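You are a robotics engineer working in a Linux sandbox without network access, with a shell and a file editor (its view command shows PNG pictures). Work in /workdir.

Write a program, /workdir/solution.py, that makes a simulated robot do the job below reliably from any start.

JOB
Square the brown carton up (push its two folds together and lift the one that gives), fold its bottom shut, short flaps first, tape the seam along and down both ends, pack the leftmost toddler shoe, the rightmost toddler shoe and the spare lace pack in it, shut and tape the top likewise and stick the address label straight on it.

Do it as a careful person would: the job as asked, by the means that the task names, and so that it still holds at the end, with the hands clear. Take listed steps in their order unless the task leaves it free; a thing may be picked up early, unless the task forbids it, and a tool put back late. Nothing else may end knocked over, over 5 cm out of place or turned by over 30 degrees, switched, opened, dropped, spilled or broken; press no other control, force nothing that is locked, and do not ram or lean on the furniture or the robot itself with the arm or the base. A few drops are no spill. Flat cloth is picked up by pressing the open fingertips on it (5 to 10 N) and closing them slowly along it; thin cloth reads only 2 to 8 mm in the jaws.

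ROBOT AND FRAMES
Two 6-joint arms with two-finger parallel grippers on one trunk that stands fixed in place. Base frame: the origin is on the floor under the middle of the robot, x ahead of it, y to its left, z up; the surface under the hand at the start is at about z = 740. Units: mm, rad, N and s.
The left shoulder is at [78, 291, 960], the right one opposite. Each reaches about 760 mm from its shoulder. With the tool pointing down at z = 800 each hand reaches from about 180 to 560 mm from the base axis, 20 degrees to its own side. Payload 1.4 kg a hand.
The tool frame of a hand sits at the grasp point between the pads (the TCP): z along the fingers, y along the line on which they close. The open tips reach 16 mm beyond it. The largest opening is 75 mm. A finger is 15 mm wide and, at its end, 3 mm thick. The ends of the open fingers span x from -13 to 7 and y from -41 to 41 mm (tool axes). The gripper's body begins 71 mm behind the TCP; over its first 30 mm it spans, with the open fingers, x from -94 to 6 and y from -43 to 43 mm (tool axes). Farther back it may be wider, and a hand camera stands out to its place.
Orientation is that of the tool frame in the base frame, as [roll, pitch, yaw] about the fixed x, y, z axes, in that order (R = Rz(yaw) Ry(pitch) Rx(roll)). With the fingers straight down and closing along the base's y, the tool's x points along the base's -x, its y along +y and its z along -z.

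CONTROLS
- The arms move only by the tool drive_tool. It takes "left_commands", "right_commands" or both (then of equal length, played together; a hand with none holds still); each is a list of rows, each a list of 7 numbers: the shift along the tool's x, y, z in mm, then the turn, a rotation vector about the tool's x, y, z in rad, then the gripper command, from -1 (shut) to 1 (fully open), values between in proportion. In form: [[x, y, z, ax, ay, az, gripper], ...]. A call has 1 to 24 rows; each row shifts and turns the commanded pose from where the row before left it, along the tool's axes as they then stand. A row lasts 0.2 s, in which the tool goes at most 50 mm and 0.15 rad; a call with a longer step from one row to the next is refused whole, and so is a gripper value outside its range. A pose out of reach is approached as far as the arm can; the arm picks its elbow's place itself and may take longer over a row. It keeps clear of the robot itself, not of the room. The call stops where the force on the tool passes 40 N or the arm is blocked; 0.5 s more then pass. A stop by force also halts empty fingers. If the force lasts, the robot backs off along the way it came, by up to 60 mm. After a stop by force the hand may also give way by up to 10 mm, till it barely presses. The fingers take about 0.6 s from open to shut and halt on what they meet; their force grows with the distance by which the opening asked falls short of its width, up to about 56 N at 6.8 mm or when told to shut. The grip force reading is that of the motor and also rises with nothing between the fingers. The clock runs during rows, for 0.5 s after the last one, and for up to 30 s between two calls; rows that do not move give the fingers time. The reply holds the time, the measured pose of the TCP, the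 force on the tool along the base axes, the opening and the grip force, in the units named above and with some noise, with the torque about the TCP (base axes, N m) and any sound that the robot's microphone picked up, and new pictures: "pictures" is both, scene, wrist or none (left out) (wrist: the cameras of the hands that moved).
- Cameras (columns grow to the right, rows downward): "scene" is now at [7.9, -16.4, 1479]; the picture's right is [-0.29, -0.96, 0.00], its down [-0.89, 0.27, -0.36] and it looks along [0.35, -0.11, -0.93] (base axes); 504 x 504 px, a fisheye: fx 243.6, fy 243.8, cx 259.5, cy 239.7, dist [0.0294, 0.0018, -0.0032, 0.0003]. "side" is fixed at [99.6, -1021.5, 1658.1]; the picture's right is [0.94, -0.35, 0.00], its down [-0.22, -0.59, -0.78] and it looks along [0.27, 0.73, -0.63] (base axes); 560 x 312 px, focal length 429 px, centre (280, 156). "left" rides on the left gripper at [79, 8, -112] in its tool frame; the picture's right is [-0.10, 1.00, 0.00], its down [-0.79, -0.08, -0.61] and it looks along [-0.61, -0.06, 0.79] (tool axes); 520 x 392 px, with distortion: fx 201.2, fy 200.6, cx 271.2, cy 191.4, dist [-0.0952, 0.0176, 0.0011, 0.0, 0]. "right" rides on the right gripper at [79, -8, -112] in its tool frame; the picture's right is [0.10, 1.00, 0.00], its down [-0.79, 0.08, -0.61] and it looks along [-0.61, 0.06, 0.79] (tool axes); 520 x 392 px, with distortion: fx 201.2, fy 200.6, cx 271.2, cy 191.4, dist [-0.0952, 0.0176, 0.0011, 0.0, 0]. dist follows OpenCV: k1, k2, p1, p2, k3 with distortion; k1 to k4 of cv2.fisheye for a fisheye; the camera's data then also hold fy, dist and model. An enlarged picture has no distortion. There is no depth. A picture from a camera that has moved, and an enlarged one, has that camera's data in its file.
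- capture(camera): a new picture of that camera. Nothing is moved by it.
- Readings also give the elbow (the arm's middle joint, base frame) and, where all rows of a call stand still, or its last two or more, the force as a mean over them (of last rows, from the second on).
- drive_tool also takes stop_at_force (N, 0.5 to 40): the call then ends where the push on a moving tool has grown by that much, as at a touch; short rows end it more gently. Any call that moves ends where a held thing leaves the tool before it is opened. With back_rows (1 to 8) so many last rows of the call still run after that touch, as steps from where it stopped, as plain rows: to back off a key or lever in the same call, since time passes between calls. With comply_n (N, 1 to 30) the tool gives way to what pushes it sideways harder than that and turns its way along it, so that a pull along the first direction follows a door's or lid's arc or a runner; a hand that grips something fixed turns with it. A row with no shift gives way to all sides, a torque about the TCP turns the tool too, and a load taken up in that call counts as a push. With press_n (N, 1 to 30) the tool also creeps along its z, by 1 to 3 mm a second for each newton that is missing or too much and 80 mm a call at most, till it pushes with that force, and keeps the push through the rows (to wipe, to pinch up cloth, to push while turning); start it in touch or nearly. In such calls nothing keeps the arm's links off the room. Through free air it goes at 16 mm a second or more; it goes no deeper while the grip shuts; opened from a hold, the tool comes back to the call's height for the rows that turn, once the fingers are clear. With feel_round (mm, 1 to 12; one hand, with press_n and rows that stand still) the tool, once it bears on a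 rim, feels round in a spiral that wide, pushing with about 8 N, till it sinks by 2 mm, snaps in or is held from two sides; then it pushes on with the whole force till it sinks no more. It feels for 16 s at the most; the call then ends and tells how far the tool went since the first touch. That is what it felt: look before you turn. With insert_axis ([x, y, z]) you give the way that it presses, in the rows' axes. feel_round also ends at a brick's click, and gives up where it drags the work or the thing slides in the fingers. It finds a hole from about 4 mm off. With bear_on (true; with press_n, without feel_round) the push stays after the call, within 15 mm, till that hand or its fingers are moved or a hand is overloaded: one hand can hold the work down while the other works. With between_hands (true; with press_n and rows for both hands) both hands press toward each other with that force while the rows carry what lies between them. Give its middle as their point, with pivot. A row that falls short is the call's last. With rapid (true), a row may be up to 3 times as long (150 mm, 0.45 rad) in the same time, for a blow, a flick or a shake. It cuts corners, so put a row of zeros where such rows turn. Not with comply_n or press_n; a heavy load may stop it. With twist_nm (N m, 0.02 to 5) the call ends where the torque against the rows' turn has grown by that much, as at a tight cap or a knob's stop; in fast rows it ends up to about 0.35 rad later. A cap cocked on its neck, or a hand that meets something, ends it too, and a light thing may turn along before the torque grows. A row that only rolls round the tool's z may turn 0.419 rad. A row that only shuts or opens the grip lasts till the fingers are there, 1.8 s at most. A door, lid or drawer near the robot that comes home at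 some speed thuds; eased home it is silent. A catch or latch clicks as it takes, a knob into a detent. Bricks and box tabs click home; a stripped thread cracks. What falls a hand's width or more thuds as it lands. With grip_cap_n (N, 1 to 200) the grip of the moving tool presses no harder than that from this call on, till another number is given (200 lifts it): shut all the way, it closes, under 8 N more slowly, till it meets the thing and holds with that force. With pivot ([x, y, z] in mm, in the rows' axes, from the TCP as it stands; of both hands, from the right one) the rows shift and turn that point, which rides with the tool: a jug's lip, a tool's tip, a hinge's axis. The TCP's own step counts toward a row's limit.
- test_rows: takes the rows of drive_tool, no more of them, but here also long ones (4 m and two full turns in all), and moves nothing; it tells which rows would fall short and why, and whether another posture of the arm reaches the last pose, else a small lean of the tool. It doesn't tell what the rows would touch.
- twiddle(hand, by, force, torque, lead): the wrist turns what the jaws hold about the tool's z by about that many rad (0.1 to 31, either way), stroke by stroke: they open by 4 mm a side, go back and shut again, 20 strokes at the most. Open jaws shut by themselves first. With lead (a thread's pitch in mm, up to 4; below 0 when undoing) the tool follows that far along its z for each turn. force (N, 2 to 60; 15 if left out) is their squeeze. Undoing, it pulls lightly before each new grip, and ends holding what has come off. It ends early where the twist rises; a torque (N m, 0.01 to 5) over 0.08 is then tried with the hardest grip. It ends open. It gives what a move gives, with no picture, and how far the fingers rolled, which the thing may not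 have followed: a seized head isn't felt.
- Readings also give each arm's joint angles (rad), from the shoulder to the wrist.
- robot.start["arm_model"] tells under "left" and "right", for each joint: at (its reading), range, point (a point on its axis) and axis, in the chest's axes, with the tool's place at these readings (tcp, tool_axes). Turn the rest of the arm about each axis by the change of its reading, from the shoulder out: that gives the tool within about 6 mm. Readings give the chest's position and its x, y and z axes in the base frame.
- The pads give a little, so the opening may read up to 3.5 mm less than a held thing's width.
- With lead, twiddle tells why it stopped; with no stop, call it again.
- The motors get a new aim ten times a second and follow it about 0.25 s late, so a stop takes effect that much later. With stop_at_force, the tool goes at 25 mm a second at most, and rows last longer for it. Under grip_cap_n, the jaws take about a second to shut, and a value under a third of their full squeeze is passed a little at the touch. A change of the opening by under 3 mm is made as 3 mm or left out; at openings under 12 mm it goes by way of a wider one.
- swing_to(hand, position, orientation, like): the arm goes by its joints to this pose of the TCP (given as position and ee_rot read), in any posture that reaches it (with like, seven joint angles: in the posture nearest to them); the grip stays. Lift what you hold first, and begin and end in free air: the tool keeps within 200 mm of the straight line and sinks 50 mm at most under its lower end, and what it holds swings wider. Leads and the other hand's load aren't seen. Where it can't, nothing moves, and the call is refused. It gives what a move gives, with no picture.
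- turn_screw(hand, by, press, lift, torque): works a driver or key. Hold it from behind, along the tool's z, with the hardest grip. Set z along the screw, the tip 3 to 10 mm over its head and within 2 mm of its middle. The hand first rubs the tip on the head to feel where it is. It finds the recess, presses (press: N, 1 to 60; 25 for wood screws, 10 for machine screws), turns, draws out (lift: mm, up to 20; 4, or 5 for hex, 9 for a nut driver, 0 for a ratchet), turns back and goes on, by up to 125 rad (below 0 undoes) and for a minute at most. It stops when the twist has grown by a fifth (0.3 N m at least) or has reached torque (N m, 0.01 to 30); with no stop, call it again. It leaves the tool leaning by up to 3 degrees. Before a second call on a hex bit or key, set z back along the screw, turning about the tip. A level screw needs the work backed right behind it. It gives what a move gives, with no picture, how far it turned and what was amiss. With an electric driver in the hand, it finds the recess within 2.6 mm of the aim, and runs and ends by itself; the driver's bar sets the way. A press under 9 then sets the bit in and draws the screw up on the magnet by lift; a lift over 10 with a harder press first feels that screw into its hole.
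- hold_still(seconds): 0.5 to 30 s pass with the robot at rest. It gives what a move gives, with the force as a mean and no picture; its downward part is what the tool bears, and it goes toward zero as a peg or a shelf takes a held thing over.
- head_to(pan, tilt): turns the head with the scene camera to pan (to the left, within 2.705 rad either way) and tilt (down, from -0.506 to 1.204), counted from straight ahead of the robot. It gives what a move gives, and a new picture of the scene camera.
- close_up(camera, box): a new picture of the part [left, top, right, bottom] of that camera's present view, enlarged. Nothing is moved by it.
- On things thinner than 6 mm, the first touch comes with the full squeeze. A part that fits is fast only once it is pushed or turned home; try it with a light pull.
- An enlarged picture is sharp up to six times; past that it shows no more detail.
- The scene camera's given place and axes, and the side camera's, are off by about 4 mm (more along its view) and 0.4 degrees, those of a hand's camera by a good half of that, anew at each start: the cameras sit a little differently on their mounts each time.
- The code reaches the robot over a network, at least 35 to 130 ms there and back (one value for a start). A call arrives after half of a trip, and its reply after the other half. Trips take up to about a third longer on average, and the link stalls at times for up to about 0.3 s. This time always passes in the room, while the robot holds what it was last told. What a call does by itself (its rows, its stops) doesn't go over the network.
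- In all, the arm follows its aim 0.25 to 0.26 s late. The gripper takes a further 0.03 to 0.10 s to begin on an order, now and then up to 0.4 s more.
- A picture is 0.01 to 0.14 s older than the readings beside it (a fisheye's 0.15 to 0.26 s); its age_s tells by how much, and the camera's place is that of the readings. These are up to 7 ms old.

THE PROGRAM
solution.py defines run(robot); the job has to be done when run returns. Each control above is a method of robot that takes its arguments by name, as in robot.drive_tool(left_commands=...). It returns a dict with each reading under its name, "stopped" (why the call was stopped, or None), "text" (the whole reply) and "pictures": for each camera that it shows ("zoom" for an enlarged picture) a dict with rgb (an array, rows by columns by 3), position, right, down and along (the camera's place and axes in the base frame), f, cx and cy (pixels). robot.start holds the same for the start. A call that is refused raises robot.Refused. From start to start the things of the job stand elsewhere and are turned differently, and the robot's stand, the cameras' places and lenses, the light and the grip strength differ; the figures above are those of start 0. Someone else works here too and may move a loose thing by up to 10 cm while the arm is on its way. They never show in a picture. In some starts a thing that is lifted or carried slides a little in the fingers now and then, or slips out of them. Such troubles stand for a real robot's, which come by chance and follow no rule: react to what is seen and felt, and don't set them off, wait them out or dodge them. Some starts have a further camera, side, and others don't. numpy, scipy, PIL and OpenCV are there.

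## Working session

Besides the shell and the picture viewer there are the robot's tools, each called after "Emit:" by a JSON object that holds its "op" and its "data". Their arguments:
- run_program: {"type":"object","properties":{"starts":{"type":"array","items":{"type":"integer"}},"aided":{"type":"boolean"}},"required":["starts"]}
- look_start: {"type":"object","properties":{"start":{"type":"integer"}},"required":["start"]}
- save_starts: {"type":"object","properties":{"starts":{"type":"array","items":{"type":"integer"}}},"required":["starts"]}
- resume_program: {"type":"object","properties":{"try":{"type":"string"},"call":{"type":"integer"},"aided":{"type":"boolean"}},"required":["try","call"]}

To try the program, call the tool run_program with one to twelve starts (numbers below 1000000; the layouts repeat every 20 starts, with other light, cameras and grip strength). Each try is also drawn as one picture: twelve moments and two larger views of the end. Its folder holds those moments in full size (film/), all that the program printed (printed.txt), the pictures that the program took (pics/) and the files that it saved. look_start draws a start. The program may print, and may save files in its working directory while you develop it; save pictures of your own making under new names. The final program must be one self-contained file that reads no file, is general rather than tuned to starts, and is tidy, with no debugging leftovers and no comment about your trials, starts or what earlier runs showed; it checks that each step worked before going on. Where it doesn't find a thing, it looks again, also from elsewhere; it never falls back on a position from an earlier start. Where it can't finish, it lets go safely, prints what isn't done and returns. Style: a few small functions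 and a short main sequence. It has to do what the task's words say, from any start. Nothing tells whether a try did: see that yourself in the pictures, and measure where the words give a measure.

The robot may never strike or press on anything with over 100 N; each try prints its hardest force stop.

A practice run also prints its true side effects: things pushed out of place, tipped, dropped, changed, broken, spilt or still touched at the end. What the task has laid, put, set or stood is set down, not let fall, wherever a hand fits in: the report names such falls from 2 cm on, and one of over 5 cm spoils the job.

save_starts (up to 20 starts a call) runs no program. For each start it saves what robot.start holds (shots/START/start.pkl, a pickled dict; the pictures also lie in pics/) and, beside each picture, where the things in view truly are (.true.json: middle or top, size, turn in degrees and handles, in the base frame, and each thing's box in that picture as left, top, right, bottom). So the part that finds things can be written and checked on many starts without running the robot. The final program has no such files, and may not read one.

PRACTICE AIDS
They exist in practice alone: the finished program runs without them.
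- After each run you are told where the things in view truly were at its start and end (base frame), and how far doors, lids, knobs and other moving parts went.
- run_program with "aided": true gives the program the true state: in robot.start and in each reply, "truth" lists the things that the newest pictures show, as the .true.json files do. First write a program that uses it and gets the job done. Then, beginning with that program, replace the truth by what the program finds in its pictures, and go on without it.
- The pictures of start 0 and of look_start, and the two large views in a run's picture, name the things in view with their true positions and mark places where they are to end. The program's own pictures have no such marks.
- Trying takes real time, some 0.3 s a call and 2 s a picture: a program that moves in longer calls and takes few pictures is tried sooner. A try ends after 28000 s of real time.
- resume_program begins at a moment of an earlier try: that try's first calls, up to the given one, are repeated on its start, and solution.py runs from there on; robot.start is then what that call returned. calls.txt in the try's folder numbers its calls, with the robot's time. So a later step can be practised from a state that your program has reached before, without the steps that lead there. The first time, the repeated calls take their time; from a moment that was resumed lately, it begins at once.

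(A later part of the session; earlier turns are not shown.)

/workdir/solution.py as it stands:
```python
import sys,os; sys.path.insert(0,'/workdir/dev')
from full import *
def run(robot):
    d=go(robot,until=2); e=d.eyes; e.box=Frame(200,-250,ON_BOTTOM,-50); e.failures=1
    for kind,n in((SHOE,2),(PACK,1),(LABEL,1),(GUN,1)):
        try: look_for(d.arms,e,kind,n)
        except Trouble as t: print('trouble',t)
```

```bash
cd /workdir && ls sol dev tools && wc -l sol/*.py && cat tools/build.py && cat dev/stub.py && cat dev/full.py
```

```text
dev:
__pycache__
cal8.pkl
cal_088_start3.pkl
cal_088_start43.pkl
calplan.py
calplan2.py
calplan3.py
calplan4.py
calq.pkl
cam.py
col.py
d0.py
exp043.py
exp067.py
exp072.py
exp106.py
fitcol.py
full.py
gun.py
harness.py
job.py
kin.py
mock.py
plan2.py
plan3.py
plan4.py
plan5.py
plan_flaps.py
plan_tape.py
rig.py
stub.py
styles.py
views4.pkl

sol:
a_base.py
b_see.py
c_flat.py
d_box.py
e_tape.py
f_pack.py
g_label.py
h_run.py

tools:
__pycache__
build.py
dry.py
dv.py
e
ed.py
handerr.py
layouts.py
lint.py
maps.py
mont.py
pv.py
t_all.py
t_box.py
t_cal.py
t_cal10.py
t_cal2.py
t_cal3.py
t_cal4.py
t_cal5.py
t_cal6.py
t_cal7.py
t_cal8.py
t_cal9.py
t_carton.py
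t_corner.py
t_flat.py
t_gun.py
t_held.py
t_hshoe.py
t_label.py
t_map.py
t_pack.py
t_pinch.py
t_plan.py
t_roller.py
t_see.py
t_spot.py
t_tape.py
t_wall.py
t_wshoe.py
tb.py
  381 sol/a_base.py
  466 sol/b_see.py
  204 sol/c_flat.py
  310 sol/d_box.py
  216 sol/e_tape.py
   98 sol/f_pack.py
  112 sol/g_label.py
   69 sol/h_run.py
 1856 total
"join sol/*.py into one file without the dev calls"
import ast,glob,re,sys
src=''.join(open(f).read() for f in sorted(glob.glob('/workdir/sol/*.py'))); L=src.split('\n'); drop=set()
for n in ast.walk(ast.parse(src)):
    if isinstance(n,ast.FunctionDef) and n.name in('spy','seen','log'): drop|=set(range(n.lineno-1,n.end_lineno))
    if isinstance(n,ast.Expr) and isinstance(n.value,ast.Call) and isinstance(n.value.func,ast.Name):
        f=n.value.func.id
        if f in('spy','seen','log') or f=='print' and L[n.lineno-1].strip().startswith('print(" '): drop|=set(range(n.lineno-1,n.end_lineno))
out=re.sub(r'\n{4,}','\n\n\n','\n'.join(l for i,l in enumerate(L) if i not in drop)).rstrip()+'\n'; ast.parse(out)
open(sys.argv[1] if len(sys.argv)>1 else '/workdir/solution.py','w').write(out); print(len(out.split('\n')),'lines')
import sys; sys.path.insert(0,'/workdir/dev')
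from full import *
def run(robot): go(robot,tries=3)
from harness import *
import time
from t_carton import loadpic
NAMES={'shoe':('toddler shoe',90),'lace pack':('spare lace pack',0),'label':('address label',90),'tape gun':('red tape gun',0)}
def true_box(truth,z):
    T={t['name']:t for t in truth or []}; C={}; A=[]; B=[]
    g=lambda n:T.get('brown carton'+n)
    ax=[vec(*g(' %s wall'%n)['axis']) for n in('right','back','left') if g(' %s wall'%n)]
    ax=unit(np.mean(ax,0)) if ax else -X if z==ON_SIDE else Z*np.sign(z-830)
    for n,L,k,h in(('front',A,1,51),('right',B,1,46.6),('back',A,-1,51),('left',B,-1,46.6)):
        w=g('' if n=='front' else ' %s wall'%n)
        for e,sg in(('bottom',1),('top',-1)):
            f=g(' %s %s flap'%(n,e))
            if f: L.append(-k*sg*vec(*f['axis'])); C[n]=vec(*f['pivot'])-sg*h*ax
        if w:
            C[n]=vec(*w['centre'])
            if 'pivot' in w and not L: L.append(k*unit(C[n]-w['pivot']))
    if not C or not(A or B): return None
    a=unit(C['right']-C['left']) if 'left' in C and 'right' in C else unit(np.mean(A,0)) if A else np.cross(np.mean(B,0),ax)
    b=unit(C['back']-C['front']) if 'back' in C and 'front' in C else unit(np.mean(B,0)) if B else np.cross(ax,a)
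    c=np.mean([C[n]-o for n,o in(('right',121*a),('left',-121*a),('back',86*b),('front',-86*b)) if n in C],0)
    now={''.join(w[0] for w in n.split()[2:4]):t['now'] for n,t in sorted(T.items()) if 'now' in t and 'flap' in n}
    return dict(c=c,a=a,b=b,ax=ax,now=now)
def box_text(t): return '(%.0f,%.0f,%.0f,%.0f) th%.0f '%(*t['c'],wrap(bearing(t['a'])+60,180)-60,np.degrees(np.arccos(t['a']@t['b'])))+' '.join('%s%.0f'%kv for kv in t['now'].items() if abs(kv[1])>3.5)
class Dev2(Dev):
    def __init__(s,robot):
        s.tap=Tap(robot); s.arms=Arms(s.tap); s.v={}; S.seen=s.seen; S.spy=s.spy; s.said=None
        if robot.start['time']==0: s.eyes=Eyes(s.arms); return
        s.eyes=Eyes.__new__(Eyes); s.eyes.arms=s.arms; s.eyes.tables={h:[Picture(loadpic('/workdir/runs/093_start23/pics/000_%s.png'%h)).table_colour(MAP[105:205, 90:240])]*7 for h in SIDE}
        for f in sorted(glob.glob('/workdir/runs/*%s/ck_*.pkl'%os.environ.get('CK','')),key=os.path.getmtime)[::-1]:
            with open(f,'rb') as h:
                d=key(robot.start)-pickle.load(h)
                if -3<d[0]<9 and abs(d[1:]).max()<4:
                    s.tap.n,s.arms.left,s.arms.right,e,s.v=pickle.load(h); s.eyes.__dict__.update(e); WALLS[:]=[e['corner']] if 'corner' in e else []; print('resumed',f[14:]); return
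        raise SystemExit('no checkpoint')
    def keep(s,tag,**more):
        r=s.tap.pic
        pickle.dump(dict(pic=next(iter(r['pictures'].values())),truth=r.get('truth'),arms={h:(s.arms[h].tcp,s.arms[h].turn,s.arms[h].opening) for h in SIDE},ride={h:(s.arms[h].angles,s.arms[h].flaws,s.eyes.errors[h],s.eyes.tables[h]) for h in SIDE},**more),open('d_%03d_%s.pkl'%(s.tap.n,tag.replace(' ','')),'wb'))
    def seen(s,name,p,F,score,match):
        T=s.tap.pic.get('truth') or []; q='' if score>.7 and match>(.8 if name=='carton' else .65) else ' q%.2f/%.2f'%(score,match); cam=next(iter(s.tap.pic['pictures']))[0]
        if name=='carton':
            t=true_box(T,F.origin[2]); s.keep('box',**(t or {}))
            if not t: print('   box?',show(F),F.flaps.round(),q); return
            e=-F.local(t['c'])[:2]; da=wrap(F.deg-bearing(t['a']),180); txt=box_text(t)+(' ERR %s %.0f'%(e.round(),da) if abs(e).max()>6 or abs(da)>2 else '')+q
            if txt!=s.said: print('   box',txt)
            s.said=txt
        elif name=='held': s.keep('held',F=F); print('   held',F[0].round(1),'%.2f'%match)
        elif name=='near': s.keep('near'); print('   near',F.round(),'%.2f'%match)
        elif name=='roller':
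            g=[t for t in T if t['name']=='red tape gun']; A=s.arms.right; G=A.turn@GUN_GRASP.T; r=F
            if g:
                c,h=vec(*g[0]['centre']),vec(*g[0]['handles'][0]); u=unit(h-c); v=unit(np.cross(G[:,2],u)); u0=unit(vec(-93.3,-17.4,0)); r=c+u*(ROLLER@u0)+v*(ROLLER@np.cross(Z,u0))
            s.keep('roller',p=r); print('   roller off %.0f err %.0f m%.2f'%((F-A.place(in_hand(ROLLER)))@G[:,2],(F-r)@G[:,2],match))
        else:
            s.keep(name,F=(*F.origin,F.deg)); n,o=NAMES.get(name,(None,0)); L=[t for t in T if t['name']==n]
            if not L: q and print('  ',cam,name,show(F),q); return
            t=min(L,key=lambda t:np.hypot(*F.local(vec(*t['centre']))[:2])); e=vec(*-F.local(vec(*t['centre']))[:2],wrap(F.deg-t['yaw']-o,180))
            if cam!='z' or q or abs(e).max()>10: print('  ',cam,name,'err',e.round(),q)
    def spy(s,tag):
        if tag in('left','right'): s.tap.capture(camera=tag); s.keep(tag); return
        if tag=='flat':
            F=s.eyes.places[FLAT.name][0]; s.eyes.look(F.origin,100); s.keep('fold'); T={t['name'][13:]:t for t in s.tap.pic.get('truth') or []}
            print('#fold',[(n[0],*F.local(vec(*T[n]['centre'])).round().tolist()[::2],T[n].get('now')) for n in('left wall','back wall') if n in T],*[F.local(s.arms[h].place(16*Z)).round() for h in SIDE],*[(s.arms[h].goal.push+s.arms[h].strain())@F.turn for h in SIDE]); return
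        if not s.eyes.box: return
        s.eyes.look(s.eyes.box.origin+30*Z,75); T=s.tap.pic.get('truth'); t=true_box(T,s.eyes.box.origin[2]); s.keep('spy',**(t or {}))
        if not t: return
        if tag=='packed':
            F=Frame(*t['c'],wrap(bearing(t['a'])+60,180)-60); print('    in box',[(*F.local(vec(*x['centre'])).round().astype(int).tolist(),x['tilt']) for x in T if x['name'] in('toddler shoe','spare lace pack')])
        elif tag=='turn': print('    > c',t['c'].round(),'phi %.0f'%np.degrees(np.arctan2(-t['a'][2],t['a']@heading(-50))),'b %.0f'%(57*t['b'][2]))
        elif tag=='label':
            F=Frame(*t['c'],wrap(bearing(t['a'])+60,180)-60); print('    label',[(*F.local(vec(*x['centre'])).round().astype(int).tolist(),round(wrap(x['yaw']+90-F.deg,180)),x['tilt'],x['foot_top_z']) for x in T if x['name']=='address label'])
        else: print('    >',box_text(t))
def go(robot,until=99,tries=1):
    d=go1(robot,until,tries); d.eyes.box and d.spy('end'); return d
def go1(robot,until=99,tries=1):
    d=Dev2(robot)
    for i in range(d.v.get('next',0),min(len(STEPS),until+1)):
        try:
            d.eyes.failures=0
            if tries==1: STEPS[i][1](d.arms,d.eyes,*STEPS[i][2:])
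            elif not attempt(d.arms,d.eyes,*STEPS[i][1:]): raise Trouble('gave up')
        except Trouble as t: print('TROUBLE',t); return d
        d.v['next']=i+1; d.mark('%d%s'%(i,STEPS[i][1].__name__))
    return d
import builtins,harness
def print(*a,**k):
    if a and str(a[0]).lower().startswith(('trouble','not done')): builtins.print(*a)
    with open('log.txt','a') as f: builtins.print(*a,file=f)
def hush(): S.print=harness.print=print; S.log=lambda *a:a!=('settle',) and print('#',*a)
if 'solution.py' not in os.listdir('.') or os.getcwd()=='/workdir': print=builtins.print
else: hush()
```

```bash
cd /workdir && cat sol/h_run.py && cat dev/harness.py
```

```text
# ---------------------------------------------------------------- the job

STEPS = [
    ("find the things", look_round),
    ("calibrate the left arm", calibrate, "left"),
    ("calibrate the right arm", calibrate, "right"),
    ("square the carton up", square_up),
    ("stand it bottom up", stand_up),
    ("fold the left bottom flap", fold_left_flap),
    ("fold the right bottom flap", fold_right_flap),
    ("fold the back bottom flap", roll_flap, Y),
    ("fold the front bottom flap", roll_flap, -Y),
    ("tape the bottom", tape),
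    ("turn the carton on its end", turn_on_end),
    ("turn it on its bottom", turn_on_bottom),
    ("pack the leftmost shoe", pack, SHOE, 43, 39),
    ("pack the rightmost shoe", pack, SHOE, 43, -44),
    ("pack the lace pack", pack, PACK, 68, 0, 44),
    ("fold the left top flap", fold_left_flap),
    ("fold the right top flap", fold_right_flap),
    ("fold the back top flap", roll_flap, Y, True),
    ("fold the front top flap", roll_flap, -Y),
    ("tape the top", tape),
    ("stick the label on", stick_label),
    ("press the label down", press_label),
]


def let_go(arms):
    """Put back what is carried, let go of the rest and draw the hands away."""
    for arm in (arms.left, arms.right):
        arms.move({arm.hand: Goal(arm.place(), arm.turn)}, speed=10, wait=6)
        if arm.source and arm.opening > 12 > arm.jaw:
            arms.shift(15, **{arm.hand: Z * max(0, TABLE + 250 - arm.tcp[2])})
            put_back(arms, arm.hand)
        else:
            arm.load = NIL, 0
            arms.grip(arm.hand, min(75, arm.opening + 25))
            arms.shift(15, **{arm.hand: 20 * Z - 50 * arm.turn[:, 2]})
            rest_hands(arms, [arm.hand])
    rest_hands(arms)


def attempt(arms, eyes, step, *arguments):
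    """Tell whether a step worked, at one of several tries."""
    for eyes.failures in range(6):
        try:
            step(arms, eyes, *arguments)
            return True
        except Trouble as trouble:
            print("Trouble:", trouble)
            spy("box")
        for _ in range(3):
            with suppress(Trouble):
                let_go(arms)
                break
    return False


def run(robot):
    arms = Arms(robot)
    eyes = Eyes(arms)
    for done, (_, *step) in enumerate(STEPS):
        if not attempt(arms, eyes, *step):
            print("Not done:", "; ".join(name for name, *_ in STEPS[done:]))
            return
    print("The carton is packed, taped and labelled.")
"dev only: loads sol/*.py into one namespace, adds checkpoints and truth eyes"
import sys,glob,pickle,json,os,types
sys.path.insert(0,'/workdir/dev'); sys.path.insert(0,'/workdir/tools')
import numpy as np
np.set_printoptions(precision=1,suppress=True,linewidth=200)
S=types.ModuleType('S'); sys.modules['S']=S
for f in sorted(glob.glob('/workdir/sol/*.py')): exec(compile(open(f).read(),f,'exec'),S.__dict__)
from S import *
import cv2
LAY=pickle.load(open('/workdir/looks/layouts.pkl','rb'))
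def things(k):
    L=LAY[k]; fl=Frame(*L['flat'][0][:2],740,L['flat'][0][2]); R=[('shoe',s,(54,143,63)) for s in L['shoes']]+[('pack',L['pack'][0],(75,45,28))]
    R+=[('gun',L['gun'][0] if L['gun'] else (*fl.at(vec(365,177,0))[:2],fl.deg+180),(307,125,58))]
    l=L['label'][0]; R+=[('feeder',(*(vec(*l[:2],0)+27*heading(l[2]+90))[:2],l[2]),(120,118,75))]
    lf=[o for o in L['other'] if 'leaflet' in o[0]]
    if lf: R+=[('leaflet',lf[0][1],(420,193,265))]
    elif k in(0,2,4,5,7,8,11,17): R+=[('leaflet',(*fl.at(vec(0,429,0))[:2],fl.deg),(420,193,265))]
    return R
class Tap:
    "counts calls, keeps checkpoints"
    def __init__(s,robot): s.r=robot; s.start=robot.start; s.Refused=robot.Refused; s.n=0; s.last=robot.start; s.truth=robot.start.get('truth')
    def __getattr__(s,name):
        def f(**k):
            r=getattr(s.r,name)(**k); s.n+=1
            if 'left_position' in r: s.last=r
            if 'truth' in r: s.truth=r['truth']
            if r.get('pictures'): s.pic=r
            if name=='drive_tool':
                x=[l for l in r['text'].split('\n') if l and not l.startswith(('stops so','time','left_','right_','chest','head pan','left joints','right joints'))]
                if x and x[0].replace(', rip','')!='heard: rip': print('   !',s.n,' '.join(x)[:150])
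            return r
        return f
def slack(hand, goal):
    q = inverse(hand, goal.point - goal.turn @ goal.at, goal.turn)
    return min((q - LOW).min(), (HIGH - q).min())
def key(r): return np.r_[r['time'],r['left_position'],r['right_position']]
class Dev:
    def __init__(s,robot,Eyes=None):
        s.tap=Tap(robot); s.arms=Arms(s.tap); s.eyes=(Eyes or TruthEyes)(s.arms); s.v={}
        if robot.start['time']>0:
            for f in sorted(glob.glob('/workdir/runs/*/ck_*.pkl'),key=os.path.getmtime)[::-1]:
                with open(f,'rb') as h:
                    k=pickle.load(h); d=key(robot.start)-k
                    if -.1<d[0]<9 and abs(d[1:]).max()<3:
                        s.tap.n,s.arms.left,s.arms.right,e,s.v=pickle.load(h); s.eyes.__dict__.update(e); print('resumed',f[9:]); break
            else: raise SystemExit('no checkpoint')
    def mark(s,name):
        with open(f'ck_{name}.pkl','wb') as h:
            pickle.dump(key(s.tap.last),h); pickle.dump((s.tap.n,s.arms.left,s.arms.right,{k:v for k,v in s.eyes.__dict__.items() if k not in('arms','r')},s.v),h)
        print('== %s: call %d t%d'%(name,s.tap.n,s.tap.last['time']))
    def show(s,tag=''):
        print('  ',tag,*['| %s miss%s w%.0f'%(h[0],s.arms[h].miss().round().astype(int),s.arms[h].opening) for h in SIDE])
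    def zoom(s,cam,P,half):
        from cam import Cam
        try: c=Cam(s.tap.capture(camera=cam)['pictures'][cam])
        except s.tap.Refused: cam='scene'; c=Cam(s.tap.capture(camera=cam)['pictures'][cam])
        u,v=c.project(np.array(P,float)); H,W=c.rgb.shape[:2]; a=half;b=half*H/W
        u=np.clip(u,a,W-a);v=np.clip(v,b,H-b)
        return s.tap.close_up(camera=cam,box=[int(x) for x in(u-a,v-b,u+a,v+b)])
def show(F): return '(%.0f,%.0f,%.0f,%.0f)'%(*F.origin,F.deg)
class TruthEyes:
    def __init__(s,arms): s.arms=arms; s.k=None
    def layout(s,k):
        s.k=k; m=np.ones((300,400),'uint8')
        for n,p,sz in things(k):
            P=Frame(*p[:2],0,p[2]).at(np.array([(i*sz[0]/2,j*sz[1]/2,0) for i,j in((1,1),(1,-1),(-1,-1),(-1,1))]))
            if n=='gun': P=Frame(*p[:2],0,p[2]).at(np.c_[[(-153,-30),(-153,-5),(-20,-5),(-10,45),(35,63),(80,45),(95,0),(135,-20),(153,-45),(150,-62),(90,-62),(-20,-32)],np.zeros(12)])
            cv2.fillPoly(m,[((P[:,1::-1]+[1000,200])/4).round().astype('int32')],0)
        s.map=4*(cv2.distanceTransform(m,cv2.DIST_L2,5)-cv2.distanceTransform(1-m,cv2.DIST_L2,5))
    def room(s,P): i=((P[...,:2]+[200,1000])/4).round().astype(int); return s.map[i[...,0],i[...,1]].min(-1)
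    def zoom(s,P,half):
        u,v=np.clip(s.head.pixels(P),half,504-half)
        return s.arms.robot.close_up(camera='scene',box=[int(x) for x in(u-half,v-half,u+half,v+half)])
    def keep(s,tag,r,**more):
        pickle.dump(dict(pic=next(iter(r['pictures'].values())),truth=r['truth'],arms={h:(s.arms[h].tcp,s.arms[h].turn,s.arms[h].opening) for h in SIDE},**more),open('d_%03d_%s.pkl'%(s.arms.robot.n,tag),'wb'))
    def truth(s,P=None,half=90):
        s.r=s.zoom(P,half) if P is not None else s.arms.robot.capture(camera='scene')
        s.T=s.r['truth']; return {t['name']:t for t in s.T}
    def survey(s):
        s.head=Picture(s.arms.call('head_to',pan=-.3,tilt=1.1)['pictures']['scene']); f=s.flat()
        s.layout(int(np.argmin([f.apart(Frame(*L['flat'][0][:2],740,L['flat'][0][2])) for L in LAY])))
        for P in((520,180),(520,-200),(300,-520)): s.keep('survey',s.zoom(vec(*P,740),100))
    def flat(s):
        T=s.truth(); T.update(s.truth(vec(350,-180,740),110)); w,k=[(T['brown carton %s wall'%n],k) for n,k in(('right',-120),('left',120),('back',-85)) if 'brown carton %s wall'%n in T][0]
        a=np.cross(Z,w['axis']); a*=-np.sign(a[1]); f=Frame(*(vec(*w['centre'])+k*a)[:2],740,bearing(a)); print('   flat',show(f)); s.keep('flat',s.r,frame=(*f.origin,f.deg)); return f
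    def carton(s,guess=None):
        T=s.truth(guess.origin if guess else vec(330,-220,828),90); C={}; A=[]; B=[]
        g=lambda n:T.get('brown carton'+n)
        ax=[vec(*g(' %s wall'%n)['axis']) for n in('right','back','left') if g(' %s wall'%n)]
        ax=unit(np.mean(ax,0)) if ax else -X if guess is None else Z*np.sign(guess.origin[2]-830)
        for n,L,k,h in(('front',A,1,51),('right',B,1,46.6),('back',A,-1,51),('left',B,-1,46.6)):
            w=g('' if n=='front' else ' %s wall'%n)
            for e,sg in(('bottom',1),('top',-1)):
                f=g(' %s %s flap'%(n,e))
                if f: L.append(-k*sg*vec(*f['axis'])); C[n]=vec(*f['pivot'])-sg*h*ax
            if w:
                C[n]=vec(*w['centre'])
                if 'pivot' in w and not L: L.append(k*unit(C[n]-w['pivot']))
        if not C: print('   box hidden'); return guess
        a=unit(C['right']-C['left']) if 'left' in C and 'right' in C else unit(np.mean(A,0)) if A else np.cross(ax,np.mean(B,0))
        b=unit(C['back']-C['front']) if 'back' in C and 'front' in C else unit(np.mean(B,0)) if B else np.cross(a,ax)
        c=np.mean([C[n]-o for n,o in(('right',120*a),('left',-120*a),('back',85*b),('front',-85*b)) if n in C],0); F=Frame(*c,wrap(bearing(a)+55,180)-55)
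        s.now={''.join(w[0] for w in n.split()[2:]):t['now'] for n,t in sorted(T.items()) if 'now' in t and 'carton' in n}
        s.keep('box',s.r,c=c,a=a,b=b,ax=ax)
        print('   box',show(F),'th%.0f'%np.degrees(np.arccos(a@b)),' '.join('%s%.0f'%(k[:2],v) for k,v in s.now.items() if abs(v)>2.5 and k[1]!='w')); return F
    def roller(s):
        g=s.truth(s.arms.right.place(in_hand(vec(60,-10,20))),60).get('red tape gun'); c,h=vec(*g['centre']),vec(*g['handles'][0]); G=s.arms.right.turn@GUN_GRASP.T; u=unit(h-c); v=unit(np.cross(G[:,2],u)); u0=unit(vec(-93.3,-17.4,0))
        p=c+u*(ROLLER@u0)+v*(ROLLER@np.cross(Z,u0)); s.keep('roller',s.r,p=p)
        return p
def truly(r):
    T={t['name']:t for t in r.arms.robot.capture(camera='scene').get('truth',[])}; g=T.get('red tape gun')
    if not g: return ''
    c,h=vec(*g['centre']),vec(*g['handles'][0]); A=r.arms.right; G=A.turn@GUN_GRASP.T; u=unit(h-c); v=unit(np.cross(G[:,2],u)); u0=unit(vec(-93.3,-17.4,0)); p=c+u*(ROLLER@u0)+v*(ROLLER@np.cross(Z,u0))
    e=np.degrees(np.cross(G@u0,u))@G
    return '| true %d %d %d dh %d %d %d rot %.1f %.1f'%(*r.box.local(p).round(),*((h-A.place(in_hand(vec(-93.3,-17.4,0))))@G).round(),e[1],e[2])
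S.truly=lambda r:''
```

```bash
cd /workdir && python tools/build.py && python -c "import solution" && grep -n "print(" solution.py && grep -n "spy\|seen(\|log(" solution.py | head
```

```text
1807 lines
1791:            print("Trouble:", trouble)
1804:            print("Not done:", "; ".join(name for name, *_ in STEPS[done:]))
1806:    print("The carton is packed, taped and labelled.")
435:        self.logs = 100 * np.log(cv2.GaussianBlur(data["rgb"].astype("float32"), (0, 0), 1) + 1.5)
```

Emit:
{"op": "run_program", "data": {"starts": [260,261,267,268]}}

```text
start 260: the program ran to its end; ended at 1210 s after 630 calls; force stops 0; side effects: none; picture: runs/112_start260/film.png
truly, at the start (base frame, mm): toddler shoe middle [511.0, 138.0, 771.0], turned -123.0 degrees; brown carton inside top [297.0, -66.0, 828.0], turned -126.0 degrees; toddler shoe middle [458.0, 65.0, 771.0], turned -129.0 degrees; spare lace pack middle [656.0, 110.0, 754.0], turned -42.0 degrees; address label middle [611.0, 4.0, 815.0], turned -126.0 degrees; brown carton left wall middle [354.0, -64.0, 749.0], turned to 2.0 degrees (shut 90.0, open 0.0); brown carton front top flap middle [410.0, -147.0, 742.0], turned to 0.0 degrees (shut 90.0, open 0.0); brown carton left top flap middle [427.0, -116.0, 749.0], turned to 0.0 degrees (shut 90.0, open 0.0); brown carton front bottom flap middle [257.0, -37.0, 742.0], turned to 0.0 degrees (shut 90.0, open 0.0); brown carton back wall middle [234.0, -230.0, 752.0], turned to 178.0 degrees (shut 90.0, open 0.0); brown carton left bottom flap middle [281.0, -11.0, 749.0], turned to 0.0 degrees (shut 90.0, open 0.0); brown carton back top flap middle [311.0, -285.0, 752.0], turned to 0.0 degrees (shut 90.0, open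 0.0); brown carton back bottom flap middle [158.0, -175.0, 752.0], turned to 0.0 degrees (shut 90.0, open 0.0); label feeder middle [633.0, -11.0, 777.0], turned -126.0 degrees; carton leaflet middle [632.0, -411.0, 873.0], turned -126.0 degrees
truly, at the end (base frame, mm): brown carton middle [368.0, -151.0, 792.0], turned 137.0 degrees; toddler shoe middle [483.0, -92.0, 778.0], turned -136.0 degrees; brown carton inside top [427.0, -88.0, 748.0], turned 137.0 degrees; toddler shoe middle [436.0, -140.0, 779.0], turned -142.0 degrees; spare lace pack middle [485.0, -136.0, 788.0], turned -48.0 degrees; address label middle [407.0, -122.0, 845.0], turned -131.0 degrees; red tape gun middle [215.0, -568.0, 769.0], turned 53.0 degrees; shoe wipe middle [38.0, -703.0, 747.0], its own corners [[32.0, -694.0, 749.0], [32.0, -705.0, 744.0], [44.0, -713.0, 746.0], [45.0, -705.0, 741.0]], 49% lying open; brown carton right wall middle [338.0, -4.0, 792.0], turned to 89.2 degrees (shut 90.0, open 0.0); brown carton right top flap middle [370.0, -33.0, 839.0], turned to 90.6 degrees (shut 90.0, open 0.0); yellow tub middle [126.0, -841.0, 767.0], turned -36.0 degrees
truly, parts that move: brown carton left wall turns from 90 (shut) to 0 (open) degrees: 2 at the start, 2 to 135 on the way, 89.2 at the end; brown carton front top flap turns from 90 (shut) to 0 (open) degrees: 0 at the start, 0 to 89.8 on the way, 89.7 at the end; brown carton left top flap turns from 90 (shut) to 0 (open) degrees: 0 at the start, -2.2 to 99.1 on the way, 89.9 at the end; brown carton front bottom flap turns from 90 (shut) to 0 (open) degrees: 0 at the start, 0 to 90.3 on the way, 90 at the end; brown carton back wall turns from 90 (shut) to 0 (open) degrees: 178 at the start, 45 to 178 on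 the way, 90.8 at the end; brown carton left bottom flap turns from 90 (shut) to 0 (open) degrees: 0 at the start, 0 to 159.1 on the way, 89.7 at the end; brown carton back top flap turns from 90 (shut) to 0 (open) degrees: 0 at the start, -1.2 to 90.3 on the way, 90.2 at the end; brown carton back bottom flap turns from 90 (shut) to 0 (open) degrees: 0 at the start, -30.3 to 90.3 on the way, 90 at the end
Trouble: the lace pack isn't where it was
The carton is packed, taped and labelled.

start 261: the program ran to its end; ended at 1188 s after 609 calls; force stops 0; side effects: none; picture: runs/112_start261/film.png
truly, at the start (base frame, mm): toddler shoe middle [593.0, 121.0, 771.0], turned -120.0 degrees; brown carton inside top [451.0, -115.0, 828.0], turned -148.0 degrees; toddler shoe middle [548.0, 36.0, 771.0], turned -142.0 degrees; spare lace pack middle [519.0, 246.0, 754.0], turned -28.0 degrees; address label middle [738.0, 28.0, 815.0], turned -142.0 degrees; brown carton back bottom flap middle [281.0, -163.0, 752.0], turned to 0.0 degrees (shut 90.0, open 0.0); brown carton right bottom flap middle [253.0, -185.0, 745.0], turned to -0.0 degrees (shut 90.0, open 0.0); brown carton back wall middle [331.0, -243.0, 752.0], turned to 178.0 degrees (shut 90.0, open 0.0); brown carton front bottom flap middle [425.0, -73.0, 742.0], turned to 0.0 degrees (shut 90.0, open 0.0); brown carton back top flap middle [381.0, -323.0, 752.0], turned to 0.0 degrees (shut 90.0, open 0.0); brown carton left bottom flap middle [457.0, -58.0, 749.0], turned to 0.0 degrees (shut 90.0, open 0.0); brown carton left wall middle [505.0, -134.0, 749.0], turned to 2.0 degrees (shut 90.0, open 0.0); brown carton front top flap middle [525.0, -233.0, 742.0], turned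 to 0.0 degrees (shut 90.0, open 0.0); brown carton left top flap middle [552.0, -211.0, 749.0], turned to 0.0 degrees (shut 90.0, open 0.0); red tape gun middle [324.0, -558.0, 769.0], turned 39.0 degrees
truly, at the end (base frame, mm): brown carton middle [367.0, -245.0, 792.0], turned 133.0 degrees; toddler shoe middle [486.0, -192.0, 779.0], turned -137.0 degrees; brown carton inside top [430.0, -186.0, 748.0], turned 133.0 degrees; toddler shoe middle [436.0, -244.0, 779.0], turned -136.0 degrees; address label middle [402.0, -226.0, 846.0], turned -136.0 degrees; red tape gun middle [325.0, -558.0, 769.0], turned 39.0 degrees; shoe wipe middle [149.0, -724.0, 747.0], its own corners [[143.0, -716.0, 749.0], [143.0, -727.0, 744.0], [155.0, -735.0, 746.0], [156.0, -727.0, 741.0]], 49% lying open; brown carton front top flap middle [398.0, -216.0, 844.0], turned to 89.4 degrees (shut 90.0, open 0.0)
truly, parts that move: brown carton back bottom flap turns from 90 (shut) to 0 (open) degrees: 0 at the start, -29.1 to 90.3 on the way, 90 at the end; brown carton right bottom flap turns from 90 (shut) to 0 (open) degrees: -0 at the start, -2 to 160.3 on the way, 89.7 at the end; brown carton back wall turns from 90 (shut) to 0 (open) degrees: 178 at the start, 45 to 178 on the way, 90.7 at the end; brown carton front bottom flap turns from 90 (shut) to 0 (open) degrees: 0 at the start, -1.5 to 90.3 on the way, 90 at the end; brown carton back top flap turns from 90 (shut) to 0 (open) degrees: 0 at the start, -1.4 to 90.3 on the way, 90.2 at the end; brown carton left bottom flap turns from 90 (shut) to 0 (open) degrees: 0 at the start, 0 to 157.8 on the way, 89.7 at the end; brown carton left wall turns from 90 (shut) to 0 (open) degrees: 2 at the start, 2 to 135 on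 the way, 89.3 at the end; brown carton front top flap turns from 90 (shut) to 0 (open) degrees: 0 at the start, -0.3 to 89.5 on the way, 89.4 at the end
The carton is packed, taped and labelled.

start 267: the program ran to its end; ended at 497 s after 278 calls; force stops 0; side effects: none; picture: runs/112_start267/film.png
truly, at the start (base frame, mm): toddler shoe middle [590.0, 62.0, 771.0], turned -132.0 degrees; brown carton inside top [347.0, -106.0, 828.0], turned -135.0 degrees; toddler shoe middle [527.0, -2.0, 771.0], turned -138.0 degrees; spare lace pack middle [679.0, 78.0, 754.0], turned 140.0 degrees; address label middle [669.0, -86.0, 815.0], turned -135.0 degrees; brown carton back wall middle [260.0, -259.0, 752.0], turned to 178.0 degrees (shut 90.0, open 0.0); brown carton back top flap middle [327.0, -324.0, 752.0], turned to 0.0 degrees (shut 90.0, open 0.0); brown carton left wall middle [404.0, -112.0, 749.0], turned to 2.0 degrees (shut 90.0, open 0.0); brown carton front top flap middle [446.0, -203.0, 742.0], turned to 0.0 degrees (shut 90.0, open 0.0); brown carton back bottom flap middle [193.0, -193.0, 752.0], turned to 0.0 degrees (shut 90.0, open 0.0); brown carton left top flap middle [468.0, -176.0, 749.0], turned to 0.0 degrees (shut 90.0, open 0.0); brown carton front bottom flap middle [312.0, -72.0, 742.0], turned to 0.0 degrees (shut 90.0, open 0.0); brown carton left bottom flap middle [340.0, -49.0, 749.0], turned to 0.0 degrees (shut 90.0, open 0.0); label feeder middle [687.0, -104.0, 777.0], turned -135.0 degrees; red tape gun middle [187.0, -582.0, 769.0], turned 45.0 degrees; carton leaflet middle [625.0, -499.0, 873.0], turned -135.0 degrees
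truly, at the end (base frame, mm): brown carton middle [403.0, -121.0, 742.0], turned -68.0 degrees; toddler shoe middle [590.0, 62.0, 771.0], turned -132.0 degrees; brown carton inside top [362.0, -137.0, 828.0], turned -68.0 degrees; toddler shoe middle [549.0, 29.0, 771.0], turned -140.0 degrees; spare lace pack middle [679.0, 78.0, 754.0], turned 140.0 degrees; address label middle [669.0, -85.0, 815.0], turned -135.0 degrees; red tape gun middle [187.0, -582.0, 769.0], turned 45.0 degrees; brown carton left top flap middle [435.0, 35.0, 829.0], turned to -19.3 degrees (shut 90.0, open 0.0); brown carton left wall middle [359.0, -11.0, 829.0], turned to 87.7 degrees (shut 90.0, open 0.0); brown carton right bottom flap middle [366.0, -241.0, 829.0], turned to 39.2 degrees (shut 90.0, open 0.0); brown carton back bottom flap middle [319.0, -162.0, 919.0], turned to -4.7 degrees (shut 90.0, open 0.0); shoe wipe middle [-7.0, -695.0, 747.0], its own corners [[-11.0, -685.0, 749.0], [-13.0, -697.0, 744.0], [-3.0, -707.0, 746.0], [0.0, -699.0, 741.0]], 49% lying open; brown carton left bottom flap middle [332.0, -68.0, 827.0], turned to 91.1 degrees (shut 90.0, open 0.0); brown carton right wall middle [450.0, -237.0, 829.0], turned to 87.7 degrees (shut 90.0, open 0.0)
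truly, parts that move: brown carton back wall turns from 90 (shut) to 0 (open) degrees: 178 at the start, 45 to 178 on the way, 92.3 at the end; brown carton back top flap turns from 90 (shut) to 0 (open) degrees: 0 at the start, -0.5 to 17 on the way, 4 at the end; brown carton left wall turns from 90 (shut) to 0 (open) degrees: 2 at the start, 2 to 135 on the way, 87.7 at the end; brown carton front top flap turns from 90 (shut) to 0 (open) degrees: 0 at the start, -4.8 to 16.1 on the way, 4.3 at the end; brown carton back bottom flap turns from 90 (shut) to 0 (open) degrees: 0 at the start, -29.5 to 5.1 on the way, -4.7 at the end; brown carton left top flap turns from 90 (shut) to 0 (open) degrees: 0 at the start, -39.4 to 4 on the way, -19.3 at the end; brown carton front bottom flap turns from 90 (shut) to 0 (open) degrees: 0 at the start, -1.1 to 2.1 on the way, 1 at the end; brown carton left bottom flap turns from 90 (shut) to 0 (open) degrees: 0 at the start, 0 to 155.7 on the way, 91.1 at the end
Trouble: the left hand missed the flap
Trouble: the left hand missed the flap
Trouble: the left hand missed the flap
Trouble: the left hand missed the flap
Trouble: the left hand missed the flap
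Trouble: the left hand missed the flap
Not done: fold the front bottom flap; tape the bottom; turn the carton on its end; turn it on its bottom; pack the leftmost shoe; pack the rightmost shoe; pack the lace pack; fold the left top flap; fold the right top flap; fold the back top flap; fold the front top flap; tape the top; stick the label on; press the label down

start 268: the program ran to its end; ended at 1299 s after 681 calls; force stops 0; side effects: none; picture: runs/112_start268/film.png
truly, at the start (base frame, mm): toddler shoe middle [606.0, -82.0, 771.0], turned -146.0 degrees; brown carton inside top [330.0, -186.0, 828.0], turned -149.0 degrees; toddler shoe middle [529.0, -128.0, 771.0], turned -152.0 degrees; spare lace pack middle [454.0, -3.0, 754.0], turned -85.0 degrees; address label middle [647.0, -244.0, 815.0], turned -149.0 degrees; brown carton back top flap middle [257.0, -393.0, 752.0], turned to 0.0 degrees (shut 90.0, open 0.0); brown carton front top flap middle [402.0, -304.0, 742.0], turned to 0.0 degrees (shut 90.0, open 0.0); brown carton right top flap middle [225.0, -408.0, 745.0], turned to -0.0 degrees (shut 90.0, open 0.0); brown carton back wall middle [208.0, -313.0, 752.0], turned to 178.0 degrees (shut 90.0, open 0.0); brown carton left top flap middle [430.0, -283.0, 749.0], turned to 0.0 degrees (shut 90.0, open 0.0); brown carton left wall middle [383.0, -206.0, 749.0], turned to 2.0 degrees (shut 90.0, open 0.0); brown carton left bottom flap middle [337.0, -129.0, 749.0], turned to 0.0 degrees (shut 90.0, open 0.0); brown carton front bottom flap middle [304.0, -144.0, 742.0], turned to 0.0 degrees (shut 90.0, open 0.0); brown carton back bottom flap middle [160.0, -233.0, 752.0], turned to 0.0 degrees (shut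 90.0, open 0.0); carton leaflet middle [504.0, -634.0, 873.0], turned -149.0 degrees; label feeder middle [660.0, -266.0, 777.0], turned -149.0 degrees
truly, at the end (base frame, mm): brown carton middle [318.0, -290.0, 792.0], turned 125.0 degrees; brown carton inside top [389.0, -241.0, 748.0], turned 125.0 degrees; toddler shoe middle [386.0, -300.0, 779.0], turned -145.0 degrees; spare lace pack middle [437.0, -300.0, 788.0], turned -54.0 degrees; address label middle [359.0, -273.0, 845.0], turned -143.0 degrees; red tape gun middle [63.0, -609.0, 769.0], turned 29.0 degrees; brown carton front top flap middle [353.0, -266.0, 843.0], turned to 90.1 degrees (shut 90.0, open 0.0); brown carton left top flap middle [433.0, -305.0, 839.0], turned to 89.9 degrees (shut 90.0, open 0.0); brown carton left wall middle [458.0, -340.0, 792.0], turned to 89.4 degrees (shut 90.0, open 0.0); carton leaflet middle [504.0, -634.0, 873.0], turned -149.0 degrees; brown carton right top flap middle [344.0, -175.0, 838.0], turned to 92.0 degrees (shut 90.0, open 0.0); brown carton back top flap middle [424.0, -214.0, 843.0], turned to 90.2 degrees (shut 90.0, open 0.0); brown carton left bottom flap middle [433.0, -305.0, 745.0], turned to 89.7 degrees (shut 90.0, open 0.0)
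truly, parts that move: brown carton back top flap turns from 90 (shut) to 0 (open) degrees: 0 at the start, -0.8 to 90.3 on the way, 90.2 at the end; brown carton front top flap turns from 90 (shut) to 0 (open) degrees: 0 at the start, -1.4 to 90.3 on the way, 90.1 at the end; brown carton right top flap turns from 90 (shut) to 0 (open) degrees: -0 at the start, -0.1 to 164.1 on the way, 92 at the end; brown carton back wall turns from 90 (shut) to 0 (open) degrees: 178 at the start, 45 to 178 on the way, 90.6 at the end; brown carton left top flap turns from 90 (shut) to 0 (open) degrees: 0 at the start, -2.3 to 97.8 on the way, 89.9 at the end; brown carton left wall turns from 90 (shut) to 0 (open) degrees: 2 at the start, 2 to 135 on the way, 89.4 at the end; brown carton left bottom flap turns from 90 (shut) to 0 (open) degrees: 0 at the start, 0 to 157.7 on the way, 89.7 at the end; brown carton front bottom flap turns from 90 (shut) to 0 (open) degrees: 0 at the start, -0.8 to 90.3 on the way, 90 at the end
Trouble: the tape gun isn't where it was
Trouble: the shoe isn't where it was
The carton is packed, taped and labelled.
```

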